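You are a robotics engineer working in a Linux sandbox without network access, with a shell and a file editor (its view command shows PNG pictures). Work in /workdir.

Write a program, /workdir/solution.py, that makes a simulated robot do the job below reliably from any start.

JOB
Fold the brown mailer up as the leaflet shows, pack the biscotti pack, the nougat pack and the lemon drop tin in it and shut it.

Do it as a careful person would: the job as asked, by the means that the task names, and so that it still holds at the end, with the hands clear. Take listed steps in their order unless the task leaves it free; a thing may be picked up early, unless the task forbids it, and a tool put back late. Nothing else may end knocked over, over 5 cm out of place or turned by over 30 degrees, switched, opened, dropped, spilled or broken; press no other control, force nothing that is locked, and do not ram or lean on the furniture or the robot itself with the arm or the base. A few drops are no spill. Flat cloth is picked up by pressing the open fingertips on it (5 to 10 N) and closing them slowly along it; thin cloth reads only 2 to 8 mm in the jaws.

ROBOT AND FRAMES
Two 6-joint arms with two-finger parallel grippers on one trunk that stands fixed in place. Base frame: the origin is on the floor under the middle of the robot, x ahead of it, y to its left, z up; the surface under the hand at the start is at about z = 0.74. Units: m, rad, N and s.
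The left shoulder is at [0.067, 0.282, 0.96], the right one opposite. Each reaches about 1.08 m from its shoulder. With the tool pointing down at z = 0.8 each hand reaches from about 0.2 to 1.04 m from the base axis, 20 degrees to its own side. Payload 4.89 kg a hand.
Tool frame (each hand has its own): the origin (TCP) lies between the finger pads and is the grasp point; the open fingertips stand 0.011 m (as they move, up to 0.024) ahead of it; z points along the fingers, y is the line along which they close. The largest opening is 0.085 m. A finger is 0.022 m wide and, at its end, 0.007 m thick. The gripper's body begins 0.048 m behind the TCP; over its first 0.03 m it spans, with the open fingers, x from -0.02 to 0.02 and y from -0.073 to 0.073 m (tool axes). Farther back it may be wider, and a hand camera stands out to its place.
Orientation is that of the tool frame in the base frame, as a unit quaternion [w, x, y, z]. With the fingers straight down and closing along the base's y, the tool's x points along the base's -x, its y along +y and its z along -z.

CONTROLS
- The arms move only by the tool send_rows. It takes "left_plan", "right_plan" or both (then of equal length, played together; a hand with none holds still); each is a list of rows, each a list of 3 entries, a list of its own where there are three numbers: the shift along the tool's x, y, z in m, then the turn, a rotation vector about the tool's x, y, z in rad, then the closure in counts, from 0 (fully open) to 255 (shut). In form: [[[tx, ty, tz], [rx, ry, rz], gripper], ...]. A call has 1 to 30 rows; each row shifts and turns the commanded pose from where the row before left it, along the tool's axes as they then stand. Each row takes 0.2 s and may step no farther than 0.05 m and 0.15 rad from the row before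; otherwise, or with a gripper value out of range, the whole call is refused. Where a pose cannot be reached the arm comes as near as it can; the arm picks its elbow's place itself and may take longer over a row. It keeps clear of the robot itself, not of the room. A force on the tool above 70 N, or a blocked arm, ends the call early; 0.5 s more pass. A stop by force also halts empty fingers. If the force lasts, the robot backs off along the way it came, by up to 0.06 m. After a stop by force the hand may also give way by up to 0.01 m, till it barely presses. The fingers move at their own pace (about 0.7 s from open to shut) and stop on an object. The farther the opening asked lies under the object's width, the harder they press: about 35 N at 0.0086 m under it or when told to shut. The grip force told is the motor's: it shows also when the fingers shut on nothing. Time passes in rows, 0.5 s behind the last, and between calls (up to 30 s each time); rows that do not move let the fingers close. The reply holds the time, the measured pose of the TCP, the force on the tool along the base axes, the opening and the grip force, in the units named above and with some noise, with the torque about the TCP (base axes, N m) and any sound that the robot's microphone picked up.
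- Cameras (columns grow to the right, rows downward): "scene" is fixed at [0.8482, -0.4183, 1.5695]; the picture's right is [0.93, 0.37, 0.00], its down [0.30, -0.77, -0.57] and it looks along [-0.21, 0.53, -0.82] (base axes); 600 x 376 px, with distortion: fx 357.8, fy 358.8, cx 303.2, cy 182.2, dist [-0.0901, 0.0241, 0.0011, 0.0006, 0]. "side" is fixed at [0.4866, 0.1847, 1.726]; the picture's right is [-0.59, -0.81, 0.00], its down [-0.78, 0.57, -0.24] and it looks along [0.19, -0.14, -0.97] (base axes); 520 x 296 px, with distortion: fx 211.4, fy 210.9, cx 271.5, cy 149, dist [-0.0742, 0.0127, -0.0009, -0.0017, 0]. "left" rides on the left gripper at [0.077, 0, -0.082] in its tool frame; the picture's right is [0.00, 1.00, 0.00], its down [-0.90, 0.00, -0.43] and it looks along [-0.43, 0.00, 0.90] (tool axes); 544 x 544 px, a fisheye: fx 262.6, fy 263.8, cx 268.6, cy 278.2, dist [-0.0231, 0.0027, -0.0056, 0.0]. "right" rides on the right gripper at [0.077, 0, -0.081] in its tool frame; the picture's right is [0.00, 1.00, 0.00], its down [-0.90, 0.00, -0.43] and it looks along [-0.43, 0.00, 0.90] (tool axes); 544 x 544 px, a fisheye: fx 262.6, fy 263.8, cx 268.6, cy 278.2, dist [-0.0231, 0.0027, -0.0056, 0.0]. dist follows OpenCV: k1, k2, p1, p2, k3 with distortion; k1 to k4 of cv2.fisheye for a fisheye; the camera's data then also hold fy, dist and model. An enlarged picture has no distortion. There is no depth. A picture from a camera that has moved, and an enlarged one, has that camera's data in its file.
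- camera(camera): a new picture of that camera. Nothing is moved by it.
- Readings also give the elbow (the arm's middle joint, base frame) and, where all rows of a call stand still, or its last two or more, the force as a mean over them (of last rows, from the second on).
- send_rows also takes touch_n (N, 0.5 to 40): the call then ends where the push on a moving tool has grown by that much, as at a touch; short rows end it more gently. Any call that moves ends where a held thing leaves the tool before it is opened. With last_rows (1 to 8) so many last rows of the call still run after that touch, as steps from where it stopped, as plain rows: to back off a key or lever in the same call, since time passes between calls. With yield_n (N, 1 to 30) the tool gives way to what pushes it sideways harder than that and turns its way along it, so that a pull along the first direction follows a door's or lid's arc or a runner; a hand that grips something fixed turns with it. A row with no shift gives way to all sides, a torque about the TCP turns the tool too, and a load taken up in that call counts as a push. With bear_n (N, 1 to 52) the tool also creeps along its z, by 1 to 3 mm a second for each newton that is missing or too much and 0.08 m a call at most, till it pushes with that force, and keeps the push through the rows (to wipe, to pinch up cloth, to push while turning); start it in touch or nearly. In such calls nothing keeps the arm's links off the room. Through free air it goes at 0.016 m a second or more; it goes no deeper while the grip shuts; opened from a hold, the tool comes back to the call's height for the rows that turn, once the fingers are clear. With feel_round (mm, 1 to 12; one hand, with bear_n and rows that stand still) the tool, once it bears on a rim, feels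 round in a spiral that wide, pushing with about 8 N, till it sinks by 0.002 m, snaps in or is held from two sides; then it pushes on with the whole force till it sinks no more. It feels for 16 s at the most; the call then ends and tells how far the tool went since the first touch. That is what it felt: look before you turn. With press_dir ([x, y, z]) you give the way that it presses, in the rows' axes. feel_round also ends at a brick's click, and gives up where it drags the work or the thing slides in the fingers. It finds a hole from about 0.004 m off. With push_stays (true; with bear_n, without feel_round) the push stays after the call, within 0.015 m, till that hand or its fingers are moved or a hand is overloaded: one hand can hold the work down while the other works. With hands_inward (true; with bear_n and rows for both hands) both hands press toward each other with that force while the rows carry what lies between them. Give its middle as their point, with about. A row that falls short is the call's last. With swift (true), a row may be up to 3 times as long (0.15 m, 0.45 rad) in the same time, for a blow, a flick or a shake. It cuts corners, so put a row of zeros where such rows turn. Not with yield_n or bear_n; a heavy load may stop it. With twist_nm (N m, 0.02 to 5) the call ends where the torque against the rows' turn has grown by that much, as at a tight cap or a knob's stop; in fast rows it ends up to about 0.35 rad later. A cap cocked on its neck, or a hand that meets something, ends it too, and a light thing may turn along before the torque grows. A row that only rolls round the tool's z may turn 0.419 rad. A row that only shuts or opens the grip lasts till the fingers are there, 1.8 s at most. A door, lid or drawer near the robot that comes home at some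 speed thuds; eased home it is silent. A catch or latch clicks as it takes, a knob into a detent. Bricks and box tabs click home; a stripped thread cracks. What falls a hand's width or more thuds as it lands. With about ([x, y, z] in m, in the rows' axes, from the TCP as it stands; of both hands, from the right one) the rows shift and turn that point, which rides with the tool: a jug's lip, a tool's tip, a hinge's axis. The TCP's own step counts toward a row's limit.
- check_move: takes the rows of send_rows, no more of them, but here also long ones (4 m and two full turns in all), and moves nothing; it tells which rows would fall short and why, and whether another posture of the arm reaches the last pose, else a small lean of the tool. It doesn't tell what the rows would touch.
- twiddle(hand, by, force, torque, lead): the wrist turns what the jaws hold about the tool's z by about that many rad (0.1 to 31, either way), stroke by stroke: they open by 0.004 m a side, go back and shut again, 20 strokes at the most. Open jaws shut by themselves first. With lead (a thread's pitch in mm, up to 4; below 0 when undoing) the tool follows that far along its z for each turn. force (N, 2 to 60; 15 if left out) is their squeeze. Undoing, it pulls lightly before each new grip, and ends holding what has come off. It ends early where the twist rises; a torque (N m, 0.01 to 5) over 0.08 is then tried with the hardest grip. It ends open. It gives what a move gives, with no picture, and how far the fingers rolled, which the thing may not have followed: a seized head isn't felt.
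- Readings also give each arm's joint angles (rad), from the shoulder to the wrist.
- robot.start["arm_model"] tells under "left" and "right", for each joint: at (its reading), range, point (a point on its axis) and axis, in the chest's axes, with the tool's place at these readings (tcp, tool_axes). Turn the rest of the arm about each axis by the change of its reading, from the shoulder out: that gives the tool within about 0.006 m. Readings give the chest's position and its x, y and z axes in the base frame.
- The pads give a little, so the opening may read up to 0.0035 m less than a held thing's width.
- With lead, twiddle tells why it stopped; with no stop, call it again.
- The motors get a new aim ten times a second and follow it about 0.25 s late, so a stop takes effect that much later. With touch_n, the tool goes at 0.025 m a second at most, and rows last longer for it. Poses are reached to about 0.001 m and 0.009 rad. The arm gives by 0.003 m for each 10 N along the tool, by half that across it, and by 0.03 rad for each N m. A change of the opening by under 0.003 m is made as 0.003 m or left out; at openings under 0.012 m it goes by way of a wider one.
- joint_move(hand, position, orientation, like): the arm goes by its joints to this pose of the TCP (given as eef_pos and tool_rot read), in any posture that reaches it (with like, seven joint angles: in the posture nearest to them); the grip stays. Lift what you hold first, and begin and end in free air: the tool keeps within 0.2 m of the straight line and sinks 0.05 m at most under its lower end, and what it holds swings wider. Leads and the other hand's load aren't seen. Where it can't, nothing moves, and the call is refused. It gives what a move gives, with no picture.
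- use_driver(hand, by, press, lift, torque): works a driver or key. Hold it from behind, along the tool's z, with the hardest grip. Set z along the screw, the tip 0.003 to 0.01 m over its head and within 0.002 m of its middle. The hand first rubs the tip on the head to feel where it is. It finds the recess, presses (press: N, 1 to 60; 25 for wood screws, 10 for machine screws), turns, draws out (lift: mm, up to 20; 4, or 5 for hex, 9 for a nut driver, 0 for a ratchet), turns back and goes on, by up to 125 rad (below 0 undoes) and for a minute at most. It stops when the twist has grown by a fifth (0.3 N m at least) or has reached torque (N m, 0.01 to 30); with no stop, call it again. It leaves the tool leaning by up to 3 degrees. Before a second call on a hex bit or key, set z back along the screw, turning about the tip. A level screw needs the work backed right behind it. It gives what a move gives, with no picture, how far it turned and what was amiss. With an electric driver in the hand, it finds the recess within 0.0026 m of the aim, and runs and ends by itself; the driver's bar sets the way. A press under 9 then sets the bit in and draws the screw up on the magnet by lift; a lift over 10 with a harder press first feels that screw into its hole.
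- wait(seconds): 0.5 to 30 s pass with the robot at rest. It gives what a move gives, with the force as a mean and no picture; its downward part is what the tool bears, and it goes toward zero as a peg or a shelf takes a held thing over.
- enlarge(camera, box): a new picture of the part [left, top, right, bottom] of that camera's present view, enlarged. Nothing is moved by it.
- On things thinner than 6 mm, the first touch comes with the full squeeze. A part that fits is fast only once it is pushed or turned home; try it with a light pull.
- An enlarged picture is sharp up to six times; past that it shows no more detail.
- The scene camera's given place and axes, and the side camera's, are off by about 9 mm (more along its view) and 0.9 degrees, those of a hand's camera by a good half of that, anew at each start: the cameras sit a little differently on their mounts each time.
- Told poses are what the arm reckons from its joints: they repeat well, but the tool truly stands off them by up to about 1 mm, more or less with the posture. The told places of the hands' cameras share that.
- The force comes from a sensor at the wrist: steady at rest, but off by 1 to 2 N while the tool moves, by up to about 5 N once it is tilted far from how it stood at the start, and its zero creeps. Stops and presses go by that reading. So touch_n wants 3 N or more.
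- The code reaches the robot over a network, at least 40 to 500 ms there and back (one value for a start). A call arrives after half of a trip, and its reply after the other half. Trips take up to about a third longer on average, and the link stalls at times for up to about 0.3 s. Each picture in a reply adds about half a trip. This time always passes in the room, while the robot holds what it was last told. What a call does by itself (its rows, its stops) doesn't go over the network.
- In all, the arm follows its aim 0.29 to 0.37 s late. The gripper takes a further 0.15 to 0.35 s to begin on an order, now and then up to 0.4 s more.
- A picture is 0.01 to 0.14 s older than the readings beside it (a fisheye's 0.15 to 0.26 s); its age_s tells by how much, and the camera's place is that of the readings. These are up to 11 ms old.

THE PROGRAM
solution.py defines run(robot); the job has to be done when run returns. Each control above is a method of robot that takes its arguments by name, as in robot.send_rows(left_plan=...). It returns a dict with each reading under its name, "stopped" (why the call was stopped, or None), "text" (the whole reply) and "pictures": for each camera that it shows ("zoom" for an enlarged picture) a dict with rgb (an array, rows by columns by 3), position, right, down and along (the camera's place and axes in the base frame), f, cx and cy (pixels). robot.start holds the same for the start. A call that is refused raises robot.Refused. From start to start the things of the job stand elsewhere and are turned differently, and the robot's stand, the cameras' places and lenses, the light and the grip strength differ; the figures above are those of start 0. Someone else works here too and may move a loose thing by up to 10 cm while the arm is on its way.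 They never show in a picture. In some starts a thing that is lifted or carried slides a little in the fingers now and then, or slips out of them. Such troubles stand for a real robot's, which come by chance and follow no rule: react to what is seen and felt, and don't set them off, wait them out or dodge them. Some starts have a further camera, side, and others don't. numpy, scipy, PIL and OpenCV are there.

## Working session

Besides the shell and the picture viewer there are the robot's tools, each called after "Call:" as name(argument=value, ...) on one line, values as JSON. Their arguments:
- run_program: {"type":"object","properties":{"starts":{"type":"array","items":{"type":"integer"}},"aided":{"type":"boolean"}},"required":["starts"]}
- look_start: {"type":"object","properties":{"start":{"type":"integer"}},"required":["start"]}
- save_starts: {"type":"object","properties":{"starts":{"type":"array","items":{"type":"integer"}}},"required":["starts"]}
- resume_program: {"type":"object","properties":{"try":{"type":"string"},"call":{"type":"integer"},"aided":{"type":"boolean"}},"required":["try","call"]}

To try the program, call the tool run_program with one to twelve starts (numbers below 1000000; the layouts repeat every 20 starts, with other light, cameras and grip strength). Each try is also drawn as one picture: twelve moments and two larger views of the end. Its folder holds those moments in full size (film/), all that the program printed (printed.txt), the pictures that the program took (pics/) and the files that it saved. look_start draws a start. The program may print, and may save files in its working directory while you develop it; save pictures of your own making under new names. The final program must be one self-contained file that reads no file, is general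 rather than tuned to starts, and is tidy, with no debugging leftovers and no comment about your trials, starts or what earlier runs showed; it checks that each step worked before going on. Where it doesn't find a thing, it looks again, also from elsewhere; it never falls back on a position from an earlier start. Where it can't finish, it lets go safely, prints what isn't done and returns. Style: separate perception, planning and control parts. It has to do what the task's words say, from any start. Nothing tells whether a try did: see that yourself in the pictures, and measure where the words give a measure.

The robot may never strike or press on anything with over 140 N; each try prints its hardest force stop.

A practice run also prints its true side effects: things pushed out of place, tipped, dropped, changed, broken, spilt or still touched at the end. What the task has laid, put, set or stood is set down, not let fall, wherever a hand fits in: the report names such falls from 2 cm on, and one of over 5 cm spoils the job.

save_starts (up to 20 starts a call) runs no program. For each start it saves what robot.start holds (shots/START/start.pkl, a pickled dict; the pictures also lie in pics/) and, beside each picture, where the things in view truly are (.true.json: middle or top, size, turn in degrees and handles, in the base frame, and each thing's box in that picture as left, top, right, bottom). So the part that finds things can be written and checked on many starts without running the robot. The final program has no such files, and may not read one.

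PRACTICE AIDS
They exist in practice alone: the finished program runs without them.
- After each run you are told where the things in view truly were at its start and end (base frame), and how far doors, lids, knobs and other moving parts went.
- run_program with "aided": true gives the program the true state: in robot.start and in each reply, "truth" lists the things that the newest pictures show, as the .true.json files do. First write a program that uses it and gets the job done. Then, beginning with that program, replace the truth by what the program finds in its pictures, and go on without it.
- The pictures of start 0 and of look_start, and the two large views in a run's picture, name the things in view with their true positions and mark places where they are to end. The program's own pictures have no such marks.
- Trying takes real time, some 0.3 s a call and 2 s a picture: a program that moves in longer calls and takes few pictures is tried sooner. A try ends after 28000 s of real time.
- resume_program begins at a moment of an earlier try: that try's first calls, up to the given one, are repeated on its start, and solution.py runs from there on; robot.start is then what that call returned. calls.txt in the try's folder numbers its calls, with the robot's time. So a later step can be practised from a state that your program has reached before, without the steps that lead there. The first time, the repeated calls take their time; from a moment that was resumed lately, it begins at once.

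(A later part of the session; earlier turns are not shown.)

View /workdir/tmp/a.png

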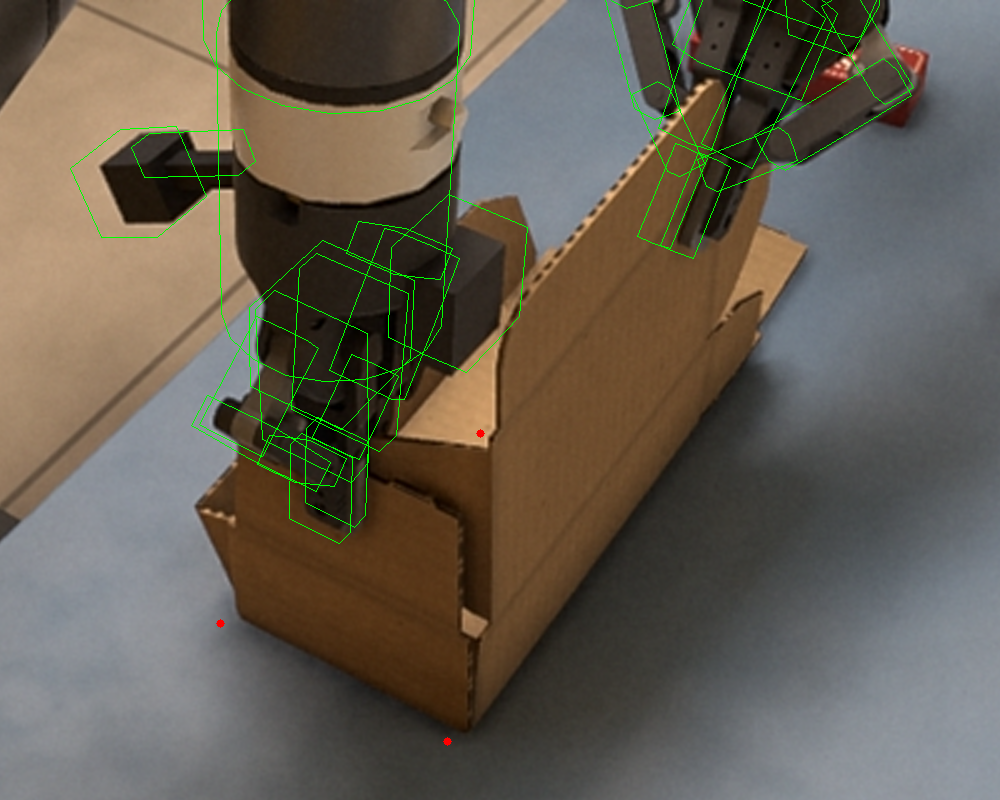

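```bash
cd /workdir; ls; ls dev runs; cat dev/core.py
```

```text
dev
pics
runs
shots
solution.py
start0
tmp
dev:
base.py
cam.py
core.py
dbg.py
fold.py
geom.py
last.sh
mk.sh
mont.py

runs:
002_start14
003_start14
004_start14
005_start14
006_start14
007_start14
008_start14
009_start14
010_start14
011_start14
012_start14
013_start14
014_start18
015_start18
016_start18
017_start18
018_start18
019_start18
020_start18
021_start18
import numpy as np
import cv2
from scipy.spatial.transform import Rotation

LEFT, RIGHT = "left", "right"
HANDS = (LEFT, RIGHT)
X, Y, Z = np.eye(3)
OPEN, SHUT = 85.0, 0.0


def unit(v):
    v = np.asarray(v, float)
    return v / np.linalg.norm(v)


def sin(deg):
    return np.sin(np.radians(deg))


def cos(deg):
    return np.cos(np.radians(deg))


def turn(axis, deg):
    return Rotation.from_rotvec(unit(axis) * np.radians(deg)).as_matrix()


def wrap(deg, period=360.0):
    return (deg + period / 2) % period - period / 2


def other(hand):
    return RIGHT if hand == LEFT else LEFT


def axes(fingers, camera):
    """Tool axes with z along `fingers` and x (the camera's side) nearest to `camera`."""
    z = unit(fingers)
    x = unit(np.asarray(camera, float) - z * np.dot(camera, z))
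    return np.column_stack([x, np.cross(z, x), z])


def leaning(toward, deg):
    """Direction of fingers that point down while the hand leans toward a side."""
    return -cos(deg) * Z - sin(deg) * unit(toward)


def tip_ahead(opening):
    """How far the fingertips stand ahead of the TCP at this opening."""
    return 11.0 + 0.935 * (np.sqrt(57.1 ** 2 - (opening / 2 - 4.9) ** 2) - 43.0)


class Pose:
    """TCP place (mm), tool axes and jaw opening (mm) in the base frame."""

    def __init__(self, p, R, opening):
        self.p, self.R, self.opening = np.array(p, float), np.array(R, float), float(opening)

    def shifted(self, by):
        return Pose(self.p + by, self.R, self.opening)

    def opened(self, opening):
        return Pose(self.p, self.R, opening)

    def tip(self):
        return self.p + self.R[:, 2] * tip_ahead(self.opening)


class Frame:
    """An upright frame on the table."""

    def __init__(self, origin, yaw):
        self.origin, self.yaw, self.R = np.array(origin, float), float(yaw), turn(Z, yaw)

    def point(self, p):
        return self.origin + np.asarray(p, float) @ self.R.T

    def local(self, p):
        return (np.asarray(p, float) - self.origin) @ self.R

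    def pose(self, at, R, opening=SHUT, finger=(0, 0, 0)):
        """The pose that puts a spot of the hand (tool axes, from between the fingertips) at a place."""
        R = self.R @ R
        return Pose(self.point(at) - R @ (np.array(finger, float) + [0, 0, tip_ahead(opening)]), R, opening)


class Arms:
    """Turns absolute poses into rows and keeps track of the commanded poses."""

    def __init__(self, robot):
        self.robot, self.reply = robot, robot.start
        self.aim = {}
        for hand in HANDS:
            self.aim[hand] = self.measured(hand)
            self.aim[hand].opening = SHUT if self.opening(hand) < 3 else min(OPEN, self.opening(hand))

    def measured(self, hand):
        w, x, y, z = self.reply[hand + "_tool_rot"]
        return Pose(np.array(self.reply[hand + "_eef_pos"]) * 1000, Rotation.from_quat([x, y, z, w]).as_matrix(),
                    self.opening(hand))

    def opening(self, hand):
        return self.reply[hand + "_opening"] * 1000

    def force(self, hand):
        return np.array(self.reply[hand + "_contact_force"])

    def resync(self, hand):
        self.aim[hand] = self.measured(hand).opened(self.aim[hand].opening)

    @staticmethod
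    def between(a, b, step, swing):
        rv = Rotation.from_matrix(a.R.T @ b.R).as_rotvec()
        n = max(1, int(np.ceil(max(np.linalg.norm(b.p - a.p) / step, np.linalg.norm(rv) / swing))))
        return [Pose(a.p + (b.p - a.p) * k / n, a.R @ Rotation.from_rotvec(rv * k / n).as_matrix(), b.opening)
                for k in range(1, n + 1)]

    def track(self, hand, way, step, swing):
        poses = [self.aim[hand]]
        for pose in [way] if isinstance(way, Pose) else way:
            poses += self.between(poses[-1], pose, step, swing)
        return poses

    @staticmethod
    def rows(poses):
        return [[(a.R.T @ (b.p - a.p) / 1000).tolist(), Rotation.from_matrix(a.R.T @ b.R).as_rotvec().tolist(),
                 int(round(255 * (1 - np.clip(b.opening / OPEN, 0, 1))))] for a, b in zip(poses, poses[1:])]

    def move(self, ways, step=40.0, swing=0.14, **options):
        """Moves one or both hands through their poses; tells whether they got to the end."""
        tracks = {hand: self.track(hand, way, step, swing) for hand, way in ways.items()}
        length = max(len(t) for t in tracks.values())
        for t in tracks.values():
            t += [t[-1]] * (length - len(t))
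        for k in range(0, length - 1, 30):
            parts = {hand: t[k:k + 31] for hand, t in tracks.items()}
            self.reply = self.robot.send_rows(**{h + "_plan": self.rows(t) for h, t in parts.items()}, **options)
            for hand, part in parts.items():
                self.aim[hand] = part[-1]
                if self.reply["stopped"]:
                    self.resync(hand)
            if self.reply["stopped"]:
                return False
        return True

    def go(self, hand, way, **options):
        return self.move({hand: way}, **options)

    def shift(self, hand, by, **options):
        return self.go(hand, self.aim[hand].shifted(by), **options)

    def grip(self, hand, opening):
        return self.go(hand, self.aim[hand].opened(opening))

    def touch(self, hand, by, newton=3.0):
        """Moves slowly until the hand meets something; tells whether it did."""
        return not self.shift(hand, by, touch_n=newton)

    def arrive(self, hand, way, **options):
        """Moves through free air and takes the pose reached as the new reference."""
        way = [way] if isinstance(way, Pose) else list(way)
        done = self.go(hand, way + way[-1:], **options)
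        self.resync(hand)
        return done

    def bear(self, hand, by, direction, newton, rows):
        """Shifts the hand while it keeps pushing along a direction."""
        a = self.aim[hand]
        poses = [a.shifted(np.asarray(by) * k / rows) for k in range(rows + 1)]
        self.reply = self.robot.send_rows(**{hand + "_plan": self.rows(poses)}, bear_n=newton, push_stays=True,
                                          press_dir=(a.R.T @ unit(direction)).tolist())
        self.resync(hand)
```

```bash
cd /workdir; cat dev/fold.py; cat dev/dbg.py; cat dev/geom.py; cat dev/mk.sh
```

```text
HALF_X, HALF_Y, CARD, WALL = 98.2, 54.0, 2.8, 57.7
SIDE = {LEFT: -1.0, RIGHT: 1.0}


class Crease:
    """A fold line with the direction in which its panel lies when flat and the one to which it rises."""

    def __init__(self, origin, out, up=Z):
        self.origin, self.out, self.up = np.array(origin, float), unit(out), unit(up)

    def along(self, deg):
        return cos(deg) * self.out + sin(deg) * self.up

    def behind(self, deg):
        return sin(deg) * self.out - cos(deg) * self.up

    def at(self, deg, radius, off=0.0):
        return self.origin + radius * self.along(deg) + off * self.behind(deg)


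def pad(R, opening, toward):
    """The middle of the tip of that finger's pad which stands on the given side."""
    return np.array([0, np.sign(R[:, 1] @ toward) * opening / 2, 0])


def corner(R, toward):
    """The spot of the shut fingertips that stands out most toward a direction."""
    d = R.T @ unit(toward)
    return np.array([11 * np.clip(d[0] * 6, -1, 1), 5 * np.clip(d[1] * 6, -1, 1), 0])


def hold(arms, hand, box, at, R, newton, opening=SHUT):
    low = corner(R, -Z) * [1, opening == SHUT, 0]
    arms.arrive(hand, [box.pose([*at, 110], R, opening, low), box.pose([*at, 20], R, opening, low)])
    arms.go(hand, box.pose([*at, CARD + 1], R, opening, low), step=8)
    arms.bear(hand, np.zeros(3), -Z, newton, 5)


def let_go(arms, hand, up=110):
    arms.shift(hand, 35 * Z, step=12)
    arms.resync(hand)
    arms.shift(hand, (up - 20) * Z)


def prise(arms, hand, box, crease, length, newton, camera, stages, opening=OPEN):
    R = axes(leaning(crease.out, np.degrees(4.6 / opening)), camera)
    finger = pad(R, opening, crease.out)
    start = crease.at(0, length + 6) * [1, 1, 0]
    arms.arrive(hand, [box.pose(start + 90 * Z, R, opening, finger), box.pose(start + 7 * Z, R, opening, finger)])
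    arms.touch(hand, -14 * Z)
    show(arms, box, 'table', hand)
    arms.shift(hand, box.R @ (0.2 * Z - 3 * crease.out))
    arms.bear(hand, np.zeros(3), box.R @ -crease.out, newton, 5)
    show(arms, box, 'edge', hand)
    for a, b in zip((0,) + stages, stages):
        by = crease.at(b, length) - crease.at(a, length)
        arms.bear(hand, box.R @ by, box.R @ -crease.along((a + b) / 2), newton, int(max(3, np.linalg.norm(by) / 7)))
        show(arms, box, f'lift{b}', hand)
    arms.shift(hand, box.R @ crease.along(stages[-1]) * 30, step=10)
    arms.resync(hand)


def cradle(box, crease, length, deg, slope, camera, opening, overlap=14.0, off=CARD / 2):
    """The pose in which the outer finger, rising at `slope`, carries a panel's end."""
    R = axes(-crease.along(slope), camera)
    tip = crease.at(deg, length, off) - overlap * crease.along(max(deg, slope))
    return box.pose(tip, R, opening, pad(R, opening, crease.behind(slope)))


def pinch(box, crease, deg, radius, camera, opening=SHUT):
    R = axes(-crease.along(deg), camera)
    return box.pose(crease.at(deg, radius), R, SHUT).opened(opening)


def carried(pose, old, new):
    """The pose that keeps its place on a thing which moves from one frame to another."""
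    return Pose(new.point(old.local(pose.p)), new.R @ old.R.T @ pose.R, pose.opening)


def steps(a, b, size):
    return np.linspace(a, b, int(np.ceil(abs(b - a) / size)) + 1)[1:]


def swung(box, crease, pose, deg):
    """The pose turned about a fold line."""
    Q, centre = turn(box.R @ np.cross(crease.out, crease.up), deg), box.point(crease.origin)
    return Pose(centre + Q @ (pose.p - centre), Q @ pose.R, pose.opening)


FRONT = Crease([0, -HALF_Y, CARD / 2], -Y)
BACK = Crease([0, HALF_Y, CARD / 2], Y)


def front_grip(box, hand, deg=90, x=25, opening=SHUT, lean=0):
    s = SIDE[hand]
    R = axes(-cos(lean) * FRONT.along(deg) - sin(lean) * s * X, s * X)
    return box.pose(FRONT.at(deg, 36) + s * x * X, R).opened(opening)


def under_lid(box, hand, deg, x, r):
    s = SIDE[hand]
    d, b = leaning(s * X, 45), BACK.behind(deg)
    y = -s * unit(b - d * (b @ d))
    R = np.column_stack([np.cross(y, d), y, d])
    return box.pose(BACK.at(deg, r, CARD / 2) + s * x * X + (87 - x) * b * (d @ b) / abs(d[0]), R, OPEN, [0, -s * OPEN / 2, 0])


def push_ear(arms, hand, box, wall, deg, to=145):
    s = SIDE[hand]
    def at(a, off=CARD / 2):
        k = np.clip(a / 100, 0, 1)
        tilt = deg + (90 - deg) * k
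        ear = Crease(wall.at(tilt, 34) + s * 94.8 * X, s * X, -wall.behind(tilt))
        lean = 42 - 17 * k
        R = axes(-cos(lean) * wall.along(deg + (108 - deg) * k) - sin(lean) * s * X, s * X)
        return box.pose(ear.at(a, 36, off), R, SHUT, corner(R, -ear.behind(a)))
    start = at(0, 18)
    arms.go(hand, [start.shifted(-70 * start.R[:, 2] + 50 * Z), start.shifted(-45 * start.R[:, 2]), start], step=25)
    for a, b in ((0, 90), (90, to)):
        arms.go(hand, [at(e) for e in steps(a, b, 10)]); show(arms, box, f'ear{b}', hand)
    arms.go(hand, [at(e) for e in steps(to, 70, 14)] + [at(70, 25).shifted(20 * Z), at(70, 40).shifted(70 * Z)])
    show(arms, box, f'earfree', hand)


def lid_grip(box, hand, deg=90, opening=SHUT):
    s = SIDE[hand]
    upright = box.pose(BACK.at(90, 142) + s * 56 * X, axes(leaning(s * X, 45), s * X))
    return swung(box, BACK, upright, deg - 90).opened(opening)


def grip_lid(arms, hand, box, deg):
    g = lid_grip(box, hand, deg, OPEN)
    arms.arrive(hand, [g.shifted(-110 * g.R[:, 2]), g.shifted(-50 * g.R[:, 2])])
    arms.go(hand, g, step=15); arms.grip(hand, SHUT)
    arms.go(hand, [lid_grip(box, hand, d) for d in steps(deg - 0.01, 90, 4)] + [lid_grip(box, hand).shifted(-1.0 * Z)])


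def withdraw(arms, hand, opening=40, by=110):
    arms.grip(hand, opening); arms.shift(hand, -by * arms.aim[hand].R[:, 2])


def side_crease(hand):
    return Crease([SIDE[hand] * HALF_X, 0, CARD / 2], SIDE[hand] * X)


def raise_side(arms, hand, box):
    side, holder = side_crease(hand), other(hand)
    def grip(deg, slope, opening=SHUT):
        root = side.at(deg, 58) + 7 * side.along((deg + slope) / 2)
        return box.pose(root + 28 * side.along(slope), axes(-side.along(slope), -Y)).opened(opening)
    low, g = cradle(box, side, 121.3, 11.5, 45, -Y, 40, 25), arms.aim[holder]
    out = box.R @ side.out
    arms.move({holder: g.shifted(46 * Z), hand: low.shifted(45 * out + 70 * Z)}, step=25)
    arms.arrive(hand, low.shifted(45 * out)); arms.go(hand, low, step=10); show(arms, box, 'under', hand)
    arms.go(holder, g, step=12); show(arms, box, 'down', hand)
    arms.go(hand, grip(13, 45, 40), step=5); show(arms, box, 'ready', hand)
    arms.grip(hand, SHUT); show(arms, box, 'pinched', hand)
    for a, b in ((13, 40), (40, 70), (70, 92)):
        arms.go(hand, [grip(d, np.interp(d, [13, 92], [45, 95])) for d in steps(a, b, 5)]); show(arms, box, f'side{b}', hand)
    arms.robot.snap()
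    arms.go(hand, [grip(d, d + 3) for d in steps(92, 62, 7)])
    withdraw(arms, hand, 50, 60); show(arms, box, f'sidefree', hand)


def roll(arms, hand, box):
    s, R = SIDE[hand], axes(leaning(-Y, 10), -Y)
    at = lambda x, z, w: box.pose([s * (x + w / 2), 0, z], R, w)
    arms.arrive(hand, [at(215, 130, 52), at(215, 68, 52)])
    arms.go(hand, [at(165, 85, 52), at(110, 98, 52)], step=12); show(arms, box, 'up', hand)
    arms.go(hand, [at(103 + 38 * cos(a), 62 + 38 * sin(a), 52) for a in steps(90, 174, 10)], step=12); show(arms, box, 'over', hand)
    arms.robot.snap()
    arms.go(hand, at(63, 50, 52), step=5); show(arms, box, 'B', hand)
    arms.go(hand, [at(65, 50, 43), at(67, 50, 34)], step=4); show(arms, box, 'C', hand)
    arms.go(hand, at(67, 18, 34), step=5); show(arms, box, 'D', hand)
    arms.robot.snap()
    for w in (26, 19, 13):
        arms.go(hand, at(100.5 - w, 18, w), step=2); show(arms, box, f'w{w}', hand)
    arms.go(hand, at(94.7, 18, 0)); arms.grip(hand, 0); show(arms, box, 'shut', hand)
    arms.grip(hand, 24); arms.shift(hand, 100 * Z); show(arms, box, 'free', hand)
    arms.robot.snap()

# ---- DEBUG ----
np.set_printoptions(precision=1, suppress=True, linewidth=220)
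_log = open('log.txt', 'w')
def log(*a): print(*a, file=_log, flush=True)
SHORT = {'left': 'L', 'right': 'R', 'front': 'f', 'back': 'b', 'ear': 'E', 'wall': '', 'outer': 'out', 'inner': 'in', 'top': 'top', 'lid': 'lid', 'wing': 'W', 'tuck': 'tuck', 'flap': ''}
class Spy:
    def __init__(s, robot):
        s.r = robot; s.T = {}; s.n = 0; s.start = robot.start; s.Refused = robot.Refused; s.seen = set(); s.note(robot.start)
    def note(s, r):
        if r.get('truth'):
            s.seen = set()
            for t in r['truth']:
                n = t['name'].replace('brown mailer ', ''); s.T[n] = t; s.seen.add(n)
    def __getattr__(s, name):
        def f(**k):
            r = getattr(s.r, name)(**k); s.n += 1; s.note(r)
            if r.get('stopped') and 'as much as' not in r['stopped']: log('  STOP', s.n, r['stopped'][:200])
            for line in r.get('text', '').split('\n'):
                if any(w in line for w in ('sound', 'heard', 'short', 'click')) and line != r.get('stopped'): log('  NOTE', s.n, line[:200])
            return r
        return f
    def frame(s):
        t = s.T['brown mailer']; return Frame([t['centre'][0] * 1000, t['centre'][1] * 1000, 740], t['yaw'])
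    def angles(s):
        return ' '.join(''.join(SHORT[w] for w in n.split()) + f"={t['now']:.0f}" for n, t in sorted(s.T.items()) if 'now' in t and abs(t['now']) > 1.5 and n in s.seen)
    def snap(s, cam='scene', size=300, z=40):
        c = s.cams[cam] if hasattr(s, 'cams') else None
        if c is None: return s.camera(camera=cam)
        p = s.frame().point([0, 20, z]) / 1000 - c['position']; d = p @ c['along']
        u, v = c['f'] * (p @ c['right']) / d + c['cx'], c['f'] * (p @ c['down']) / d + c['cy']; w = c['f'] * size / 1000 / d
        H, W = c['rgb'].shape[:2]
        return s.enlarge(camera=cam, box=[int(max(0, u - w)), int(max(0, v - w * .62)), int(min(W, u + w)), int(min(H, v + w * .62))])
def spy(robot):
    S = Spy(robot); P = robot.start.get('pictures') or {}
    S.cams = {c: (P[c] if c in P else S.camera(camera=c)['pictures'][c]) for c in ('scene', 'side')}
    return S
def show(arms, B, tag, hand=None):
    S = arms.robot; out = f'{S.n:3d} {tag:10s}'
    for h in ([hand, other(hand)] if hand else []):
        out += f" {h[0].upper()}"
        if h == hand: out += f"{B.local(arms.measured(h).tip())} w{arms.opening(h):.0f} "
        out += f"F{B.R.T @ arms.force(h)}"
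    if 'brown mailer' in S.T:
        f = S.frame(); t = S.T['brown mailer']
        out += f" box{B.local(f.origin)[:2].round()} {wrap(f.yaw - B.yaw):.0f}" + (f" tilt{t['tilt']}" if t['tilt'] else '') + ('' if 'brown mailer' in S.seen else '?')
    log(out, '|', S.angles())
"""offline clearance model (dev only)"""
import numpy as np, cv2
exec(open('/workdir/dev/core.py').read())
def _box(c,h,R=np.eye(3)): return ('b',np.array(c,float),np.array(h,float),R)
def _link(a,b,hx,t,sg):
    a=np.array([0,sg*a[0],a[1]]);b=np.array([0,sg*b[0],b[1]]);z=unit(b-a)
    return _box((a+b)/2,[hx,t,np.linalg.norm(b-a)/2+t*.7],np.column_stack([X,np.cross(z,X),z]))
def hand_parts(w):
    T=tip_ahead(w); P={}; a=np.degrees(np.arcsin(37.6/57.1)-np.arcsin((w/2-4.9)/57.1))
    K=(30.6+31.5*cos(a)+4.1*sin(a), -138.4+54.9+31.5*sin(a)-4.1*cos(a))
    for sg,n in ((1,'+'),(-1,'-')):
        P['tip'+n]=_box([0,sg*(w/2+3.5),T-19],[11,3.5,19])
        P['fing'+n]=_link((w/2+6,T-34),(w/2+25,T-51),8,5.5,sg)
        P['inner'+n]=_link((w/2+7.8,T-45),(12.7,-77),19,5.5,sg)
        P['outer'+n]=_link((w/2+25,T-51),K,13.5,5.5,sg)
        P['knuck'+n]=_link(K,(30.6,-83.5),10,6,sg)
    P['palm']=_box([0,0,-66],[19,22,18]); P['body']=('c',np.array([0,0,-135.]),np.array([38,57.]),np.eye(3))
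    P['wrist']=('c',np.array([0,0,-240.]),np.array([42,50.]),np.eye(3))
    P['plug']=_box([-48,0,-112],[15,17,19]); P['cam']=_box([82,0,-95],[14,14,14],turn(Y,-25.5)); P['stalk']=_box([58,0,-118],[22,5,6],turn(Y,-25))
    return P
def sdf(part,pts):
    k,c,h,R=part; q=(pts-c)@R
    d=np.abs(q)-h if k=='b' else np.stack([np.hypot(q[:,0],q[:,1])-h[0],np.abs(q[:,2])-h[1]],1)
    return np.linalg.norm(np.maximum(d,0),axis=1)+np.minimum(d.max(1),0)
def surf(part,n=6):
    k,c,h,R=part
    if k=='c': return np.array([[h[0]*cos(a),h[0]*sin(a),z] for a in range(0,360,20) for z in np.linspace(-h[1],h[1],n)])+c
    g=np.stack(np.meshgrid(*[np.linspace(-1,1,3)]*3),-1).reshape(-1,3); return (g*h)@R.T+c
def _fill(poly,res=2.5):
    poly=np.array(poly,np.float32); lo,hi=poly.min(0),poly.max(0)
    g=[(u,v) for u in np.arange(lo[0],hi[0],res*1.6) for v in np.arange(lo[1],hi[1],res*1.6) if cv2.pointPolygonTest(poly,(float(u),float(v)),False)>=0]
    for a,b in zip(poly,np.roll(poly,-1,0)): g+=[tuple(a+(b-a)*t) for t in np.linspace(0,1,int(np.linalg.norm(b-a)/res)+2)]
    return np.array(g)
rect=lambda u1,v0,v1:[(0,v0),(u1,v0),(u1,v1),(0,v1)]
SH={k:_fill(p) for k,p in dict(base=[(-98,-54),(98,-54),(98,54),(-98,54)],wall=rect(57.7,-94.8,94.8),ear=[(0,3),(0,56),(26,54),(50,40),(50,5)],out=rect(58,-54,54),top=rect(7,-52,52),inn=[(0,-50),(56.3,-48),(59.3,-38),(59.3,38),(56.3,48),(0,50)],lid=rect(104.7,-86.9,86.9),wing=[(0,2),(15,7),(33,23),(49,48),(49,80),(0,98)],tuck=[(0,-82),(33,-82),(46,-76),(51,-62),(51,62),(46,76),(33,82),(0,82)]).items()}
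def card(**A):
    g=lambda k:A.get(k,A.get(k[1:],0) if k[0] in 'LR' else 0); o={}; h=1.4*Z
    put=lambda n,s,O,U,V:o.__setitem__(n,O+SH[s][:,:1]*U+SH[s][:,1:]*V)
    put('base','base',h,X,Y)
    for n,out in (('f',-Y),('b',Y)):
        t=g(n); U=cos(t)*out+sin(t)*Z; N=-sin(t)*out+cos(t)*Z; O=54*out+h; put(n,'wall',O,U,X)
        for sn,s in (('L',-1),('R',1)):
            e=g(sn+n+'E'); put(sn+n+'E','ear',O+s*94.8*X,cos(e)*s*X+sin(e)*N,U)
    t+=g('lid'); O=O+57.7*U; U=cos(t)*Y+sin(t)*Z; N=-sin(t)*Y+cos(t)*Z; put('lid','lid',O,U,X)
    for sn,s in (('L',-1),('R',1)):
        e=g(sn+'W'); put(sn+'W','wing',O+s*86.9*X,cos(e)*s*X+sin(e)*N,U)
    t+=g('tuck'); put('tuck','tuck',O+104.7*U,cos(t)*Y+sin(t)*Z,X)
    for sn,s in (('L',-1),('R',1)):
        O=s*98.2*X+h; t=0
        for n,sh,L in (('out','out',58),('top','top',7),('in','inn',0)):
            t+=g(sn+n); U=cos(t)*s*X+sin(t)*Z; put(sn+n,sh,O,U,Y); O=O+L*U
    return o
def clear(pose,C,lim=8,skip=()):
    """pairs nearer than lim (mm, to the card's face)"""
    res=[]; parts=hand_parts(pose.opening)
    for n,pts in C.items():
        q=(pts-pose.p)@pose.R
        for k,p in parts.items():
            if any(k.startswith(a) and n==b for a,b in skip): continue
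            d=sdf(p,q).min()-1.4
            if d<lim: res.append((round(d,1),k,n))
    for k,p in parts.items():
        d=(surf(p)@pose.R.T+pose.p)[:,2].min()
        if d<lim: res.append((round(d,1),k,'table'))
    return sorted(res)
def apart(a,b):
    A=hand_parts(a.opening);B=hand_parts(b.opening)
    return min((round(sdf(p,(surf(q)@b.R.T+b.p-a.p)@a.R).min()),k,l) for k,p in A.items() for l,q in B.items())
def fmt(r,n=4): return ' '.join(f'{k}/{p}:{d:.0f}' for d,k,p in r[:n])
#!/bin/bash
cd /workdir; cat dev/core.py dev/fold.py dev/dbg.py - > solution.py
```

View /workdir/shots/18/pics/000_scene.png

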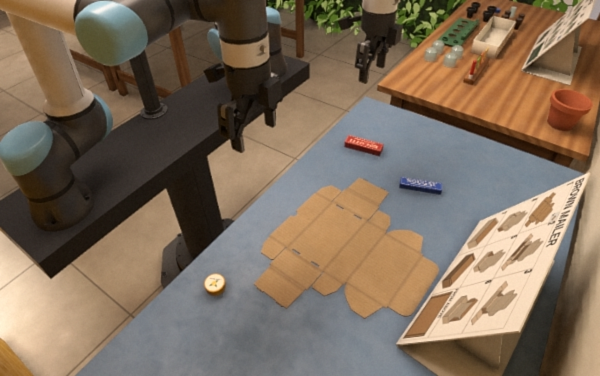

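```bash
cd /workdir; cat runs/021_start18/log.txt | cut -c1-230; echo; cat runs/020_start18/log.txt | cut -c1-230; tail -40 solution.py; ls runs/021_start18/pics pics tmp | head -80
```

```text
  6 grip       L[-55.2  57.2 142.8] w3 F[-0.1 -0.4  1.2] RF[-0.8 -0.1 -0.5] box[0. 0.] 0 | b=87 f=81 lid=3
  8 ear90      R[106.3 -20.1  31.6] w0 F[ 1.1  0.6 -0.5] LF[ 0.5 -0.2  3.4] box[-1.  2.] 0 | f=90 lid=2 RfE=89
  9 ear145     R[ 81.  -29.5  28.7] w0 F[18.9 -4.8 -0.7] LF[-19.4   5.2   5.6] box[-8.  3.] 3 tilt1 | b=83 f=74 lid=7 RfE=132 RlidW=36
 10 earfree    R[154.1 -41.9 102.3] w0 F[-0.5  1.3 -1. ] LF[ 0.2 -0.6  3.1] box[-0. -2.] 0 | b=86 lid=4 RfE=75 RlidW=18
 12 ear90      R[107.   19.6  31.4] w0 F[ 4.4 -0.3 -1.3] LF[-4.3 -0.   3.1] box[-2. -1.] 0 | b=86 lid=4 RbE=86 RfE=75 RlidW=31
 13 ear145     R[76.  27.9 29.9] w0 F[ 2.3 -3.1 -0.7] LF[-2.9  1.8  2.1] box[-1.  3.] 1 | b=87 f=70 lid=3 RbE=135 RfE=75 RlidW=98
 14 earfree    R[153.7  39.9 102.4] w0 F[-0.2  0.4 -1.7] LF[-0.6 -0.4  2.5] box[0. 1.] 0 | b=88 lid=2 RbE=68 RfE=75 RlidW=48
 18 under      R[185.5  -0.5  20.8] w40 F[ 1.5  1.  -2.6] LF[-1.1 -0.8 -0.1] box[-3.  7.] 0 tilt23 | b=66 RbE=68 RfE=75 RlidW=48 Rout=3
 19 down       R[185.3  -0.6  20.8] w40 F[ 1.1  0.7 -2.8] LF[-0.2 -0.4  1.5] box[-1.  1.] 0 | b=88 lid=2 RbE=68 RfE=75 Rin=3 RlidW=48 Rout=8 Rtop=4
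 20 ready      R[181.9  -0.8  39.1] w40 F[ 1.5  0.4 -2.8] LF[-0.6 -0.4  1.2] box[-1.  1.] 0 | b=88 lid=2 RbE=68 RfE=75 Rin=6 RlidW=48 Rout=13 Rtop=7
 21 pinched    R[180.4  -0.8  38. ] w3 F[ 0.7  0.5 -1.9] LF[-0.5 -0.4  0.9] box[-1.  1.] 0 | b=87 lid=3 RbE=68 RfE=75 Rin=16 RlidW=48 Rout=14 Rtop=15
 22 side40     R[160.2  -0.8  69.4] w3 F[ 0.7 -0.5 -2.1] LF[-0.2  0.2  1.2] box[-1.  0.] 1 | b=86 lid=4 RbE=81 RfE=75 Rin=12 RlidW=48 Rout=40 Rtop=10
 23 side70     R[124.3  -0.8  90.8] w3 F[ 0.3 -0.1 -1.9] LF[-0.7 -0.3  1. ] box[-1.  1.] 0 | b=87 lid=3 RbE=87 RfE=81 Rin=6 RlidW=48 Rout=69 Rtop=5
 24 side92     R[93.7 -0.9 95. ] w3 F[ 2.1 -1.9 -0.5] LF[-3.2  0.7  1.3] box[-2.  0.] 0 | b=86 lid=4 RbE=90 RfE=90 Rin=3 RlidW=86 Rout=90 Rtop=2
 28 sidefree   R[166.9  -0.2 141.4] w50 F[-0.4  0.8 -0.6] LF[-0.1 -0.5  1.6] box[-1.  0.] 0 | b=87 lid=2 RbE=82 RfE=75 Rin=3 RlidW=48 Rout=41
 30 up         R[136.1   0.9 100.3] w56 F[1.7 1.  3.1] LF[-2.8 -0.2  2.1] box[-2.  0.] 0 | b=87 lid=3 RbE=87 RfE=80 Rin=12 RlidW=53 Rout=69 Rtop=11
 31 over       R[91.1  1.6 68. ] w52 F[0.3 1.5 2.5] LF[-1.2 -1.2  1.8] box[-1. -2.] 0 | b=86 f=70 lid=3 RbE=87 RfE=82 Rin=10 RlidW=60 Rout=72 Rtop=9
 33 B          R[93.3  1.5 62.4] w56 F[10.8 -1.5 27.5] LF[-2.5 -1.2  1.9] box[-2. -3.] 0 | b=86 f=70 lid=4 RbE=86 RfE=79 Rin=9 RlidW=59 Rout=66 Rtop=22
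 34 C          R[85.5  2.2 65.7] w36 F[ 4.9  1.1 35.9] LF[-2.9 -1.   1.9] box[-2. -3.] 0 | b=86 f=70 lid=4 RbE=88 RfE=87 Rin=-3 RlidW=77 Rout=84 Rtop=12
 35 D          R[95.1  1.  36.9] w42 F[31.2 -9.6 41. ] LF[-14.9   3.8  14.4] box[-19.  10.] -6 tilt3 | b=90 f=70 lid=6 RbE=86 RfE=75 Rin=-64 RlidW=80 Rout=41 Rtop=158
  STOP 37 stopped in row 2 (right hand): the held thing left the tool; the commanded pose is now the measured one
 37 w26        R[97.5  2.  39. ] w34 F[ 3.3 -1.4 11.4] LF[-4.1  0.7  5.9] box[-21.   6.] -4 tilt4 | b=88 f=70 lid=5 RbE=83 RfE=75 Rin=-56 RlidW=81 Rout=42 Rtop=147
 38 w19        R[98.4  1.7 33.6] w36 F[25.2 -5.5 40.8] LF[-5.1  1.6  7.3] box[-22.   6.] -4 tilt4 | b=88 f=70 lid=5 RbE=82 RfE=75 Rin=-61 RlidW=73 Rout=36 Rtop=160
 39 w13        R[98.3  1.7 33.1] w36 F[19.7 -4.5 39.8] LF[-5.4  0.9  8. ] box[-23.   6.] -4 tilt4 | b=88 f=70 lid=5 RbE=82 RfE=75 Rin=-60 RlidW=71 Rout=35 Rtop=160
 41 shut       R[98.3  2.1 32.7] w36 F[17.  -5.4 39.9] LF[-5.5  1.   8.5] box[-23.   6.] -4 tilt4 | b=88 f=70 lid=6 RbE=81 RfE=75 Rin=-59 RlidW=70 Rout=34 Rtop=160
  STOP 43 stopped in row 3 (right hand): the held thing left the tool; the commanded pose is now the measured one
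 43 free       R[ 95.7  -0.1 110.8] w22 F[-0.2 -0.6 -1.3] LF[-0.8 -1.1  2.8] box[-16.  -0.] -1 tilt3 | b=84 lid=7 RbE=79 RfE=75 Rin=-36 RlidW=49 Rout=43 Rtop=90

  7 grip       L[-50.7 -54.5  37.7] w3 F[-0.2 -0.4  0.2] RF[-1.   0.1 -0.4] box[0. 0.] 0 tilt1 | b=67 f=89
  9 ear90      R[104.7 -21.2  24.6] w0 F[ 1.   0.2 -2.1] LF[-0.9  0.2  0.2] box[-1.  1.] 0 | b=67 f=89 RfE=89
 10 ear140     R[ 78.1 -27.   24.1] w0 F[ 1.8  1.4 -1.8] LF[-1.4 -1.   0.6] box[-1.  0.] 0 | b=67 f=89 RfE=139
 11 earfree    R[152.2 -42.   94.5] w0 F[-0.1  1.1 -1.2] LF[-0.  -0.5  0.1] box[0. 0.] 0 | b=67 f=89 RfE=70
 13 ear90      R[104.8  33.6  35.1] w0 F[ 1.7  1.9 -1.3] LF[-1.1 -1.1 -0.1] box[-1.  0.] 0 | b=78 f=90 RbE=89 RfE=70
 14 ear140     R[78.8 38.8 30.6] w0 F[ 5.6  0.9 -1.6] LF[-4.8 -0.6 -0.1] box[-6.  4.] 4 tilt1 | b=77 f=90 RbE=122 RfE=70 RlidW=2
 15 earfree    R[151.8  52.6  99.3] w0 F[-0.1  1.2 -1.9] LF[-0.5 -0.1  0. ] box[-1.  0.] 0 | b=66 f=89 RbE=62 RfE=70
 19 under      R[191.1   0.6  19.4] w45 F[ 1.4  1.1 -1.6] LF[-0.9 -0.8 -0.3] box[-1.  2.] 0 tilt21 | b=64 f=69 RbE=61 RfE=70
 20 down       R[190.8   0.5  19.2] w45 F[ 0.4  0.5 -1.7] LF[-0.5  0.4  1.1] box[0. 1.] 0 tilt1 | b=64 f=89 RbE=61 RfE=70 Rin=2 Rout=5 Rtop=2
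 21 side35     R[169.4   0.3  62.8] w45 F[ 1.4  0.8 -2.5] LF[-1.3 -0.8  2.5] box[0. 1.] 0 tilt1 | b=64 f=88 RbE=61 RfE=71 Rin=14 Rout=16 Rtop=20
 22 side70     R[119.    0.1  93.2] w45 F[ 0.   0.5 -0.4] LF[-0.1  0.   0.2] box[-1.  0.] 0 tilt1 | b=64 f=89 RbE=61 RfE=70 Rout=2 Rtop=24
 23 side90     R[ 77.6   0.5 101.5] w45 F[-0.7  0.2 -0.8] LF[ 0.1 -0.3  0.1] box[0. 0.] 0 tilt1 | b=64 f=89 RbE=61 RfE=70 Rout=2
 24 side104    R[53.   0.7 97.6] w45 F[-0.8  0.5  0. ] LF[-0.1 -0.3  0.3] box[0. 0.] 0 tilt1 | b=64 f=89 RbE=61 RfE=70 Rout=2
 25 sidefree   R[164.2   0.1 132.6] w45 F[-0.2  0.5 -1.2] LF[-0.  -0.2  0.2] box[0. 0.] 0 tilt1 | b=64 f=89 RbE=61 RfE=70 Rtop=24
 27 up         R[136.2   0.4  98.9] w53 F[-0.7 -0.1 -0.6] LF[ 0.2 -0.   0.2] box[0. 0.] 0 tilt1 | b=64 f=89 RbE=61 RfE=70 Rout=2 Rtop=24
 28 over       R[91. -0. 67.] w53 F[-0.4  0.4  0. ] LF[-0.  -0.2  0.4] box[0. 0.] 0 tilt1 | b=64 f=89 RbE=61 RfE=70 Rout=2 Rtop=24
 30 B          R[89.   0.1 50.9] w53 F[-0.5 -0.3  0.2] LF[ 0.1 -0.   0.3] box[0. 0.] 0 tilt1 | b=64 f=89 RbE=61 RfE=70 Rout=2 Rtop=24
 31 C          R[84.   0.5 50.8] w34 F[-0.4  0.  -1. ] LF[ 0.1 -0.3  0.3] box[0. 0.] 0 tilt1 | b=64 f=89 RbE=61 RfE=70 Rout=2 Rtop=24
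 32 D          R[84.2  0.2 18.7] w34 F[-0.5  0.3 -0.6] LF[ 0.2 -0.4  0.3] box[0. 0.] 0 tilt1 | b=64 f=89 RbE=61 RfE=69 Rout=2 Rtop=24
 34 w26        R[87.5  0.2 18. ] w26 F[-0.9 -0.2 -0.2] LF[-0.1 -0.3  0.2] box[0. 0.] 0 tilt1 | b=64 f=89 RbE=61 RfE=68 Rout=2 Rtop=24
 35 w19        R[90.9  0.4 18.5] w19 F[-0.4  0.  -0.4] LF[0.  0.  0.1] box[0. 0.] 0 tilt1 | b=64 f=89 RbE=61 RfE=68 Rout=2 Rtop=24
 36 w13        R[94.   0.5 18. ] w13 F[-0.9  0.3 -1. ] LF[ 0.3 -0.1  0.1] box[0. 0.] 0 tilt1 | b=64 f=89 RbE=61 RfE=68 Rout=2 Rtop=24
 38 shut       R[94.1  0.5 18.2] w0 F[-0.9  0.1 -0.7] LF[ 0.1 -0.2  0.1] box[0. 0.] 0 tilt1 | b=64 f=89 RbE=61 RfE=68 Rout=2 Rtop=24
 40 free       R[ 94.6  -0.2 118.3] w24 F[-0.7 -0.4 -0.9] LF[0.  0.1 0. ] box[0. 0.] 0 tilt1 | b=64 f=89 RbE=61 RfE=64 Rout=2
    def __getattr__(s, name):
        def f(**k):
            r = getattr(s.r, name)(**k); s.n += 1; s.note(r)
            if r.get('stopped') and 'as much as' not in r['stopped']: log('  STOP', s.n, r['stopped'][:200])
            for line in r.get('text', '').split('\n'):
                if any(w in line for w in ('sound', 'heard', 'short', 'click')) and line != r.get('stopped'): log('  NOTE', s.n, line[:200])
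            return r
        return f
    def frame(s):
        t = s.T['brown mailer']; return Frame([t['centre'][0] * 1000, t['centre'][1] * 1000, 740], t['yaw'])
    def angles(s):
        return ' '.join(''.join(SHORT[w] for w in n.split()) + f"={t['now']:.0f}" for n, t in sorted(s.T.items()) if 'now' in t and abs(t['now']) > 1.5 and n in s.seen)
    def snap(s, cam='scene', size=300, z=40):
        c = s.cams[cam] if hasattr(s, 'cams') else None
        if c is None: return s.camera(camera=cam)
        p = s.frame().point([0, 20, z]) / 1000 - c['position']; d = p @ c['along']
        u, v = c['f'] * (p @ c['right']) / d + c['cx'], c['f'] * (p @ c['down']) / d + c['cy']; w = c['f'] * size / 1000 / d
        H, W = c['rgb'].shape[:2]
        return s.enlarge(camera=cam, box=[int(max(0, u - w)), int(max(0, v - w * .62)), int(min(W, u + w)), int(min(H, v + w * .62))])
def spy(robot):
    S = Spy(robot); P = robot.start.get('pictures') or {}
    S.cams = {c: (P[c] if c in P else S.camera(camera=c)['pictures'][c]) for c in ('scene', 'side')}
    return S
def show(arms, B, tag, hand=None):
    S = arms.robot; out = f'{S.n:3d} {tag:10s}'
    for h in ([hand, other(hand)] if hand else []):
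        out += f" {h[0].upper()}"
        if h == hand: out += f"{B.local(arms.measured(h).tip())} w{arms.opening(h):.0f} "
        out += f"F{B.R.T @ arms.force(h)}"
    if 'brown mailer' in S.T:
        f = S.frame(); t = S.T['brown mailer']
        out += f" box{B.local(f.origin)[:2].round()} {wrap(f.yaw - B.yaw):.0f}" + (f" tilt{t['tilt']}" if t['tilt'] else '') + ('' if 'brown mailer' in S.seen else '?')
    log(out, '|', S.angles())
def run(robot):
    S = spy(robot); A = Arms(S); B = S.frame()
    grip_lid(A, LEFT, B, 69); B = S.frame(); show(A, B, 'grip', LEFT)
    push_ear(A, RIGHT, B, FRONT, 81)
    push_ear(A, RIGHT, B, BACK, 88); S.snap()
    raise_side(A, RIGHT, B)
    roll(A, RIGHT, B)
pics:

runs/021_start18/pics:
109_zoom.json
109_zoom.png
110_scene.json
110_scene.png
111_side.json
111_side.png
126_zoom.json
126_zoom.png
138_zoom.json
138_zoom.png
146_zoom.json
146_zoom.png
150_zoom.json
150_zoom.png
159_zoom.json
159_zoom.png

tmp:
a.png
log.txt
m0.png
m1.png
ov.py
r012.png
r014.png
run.py
```

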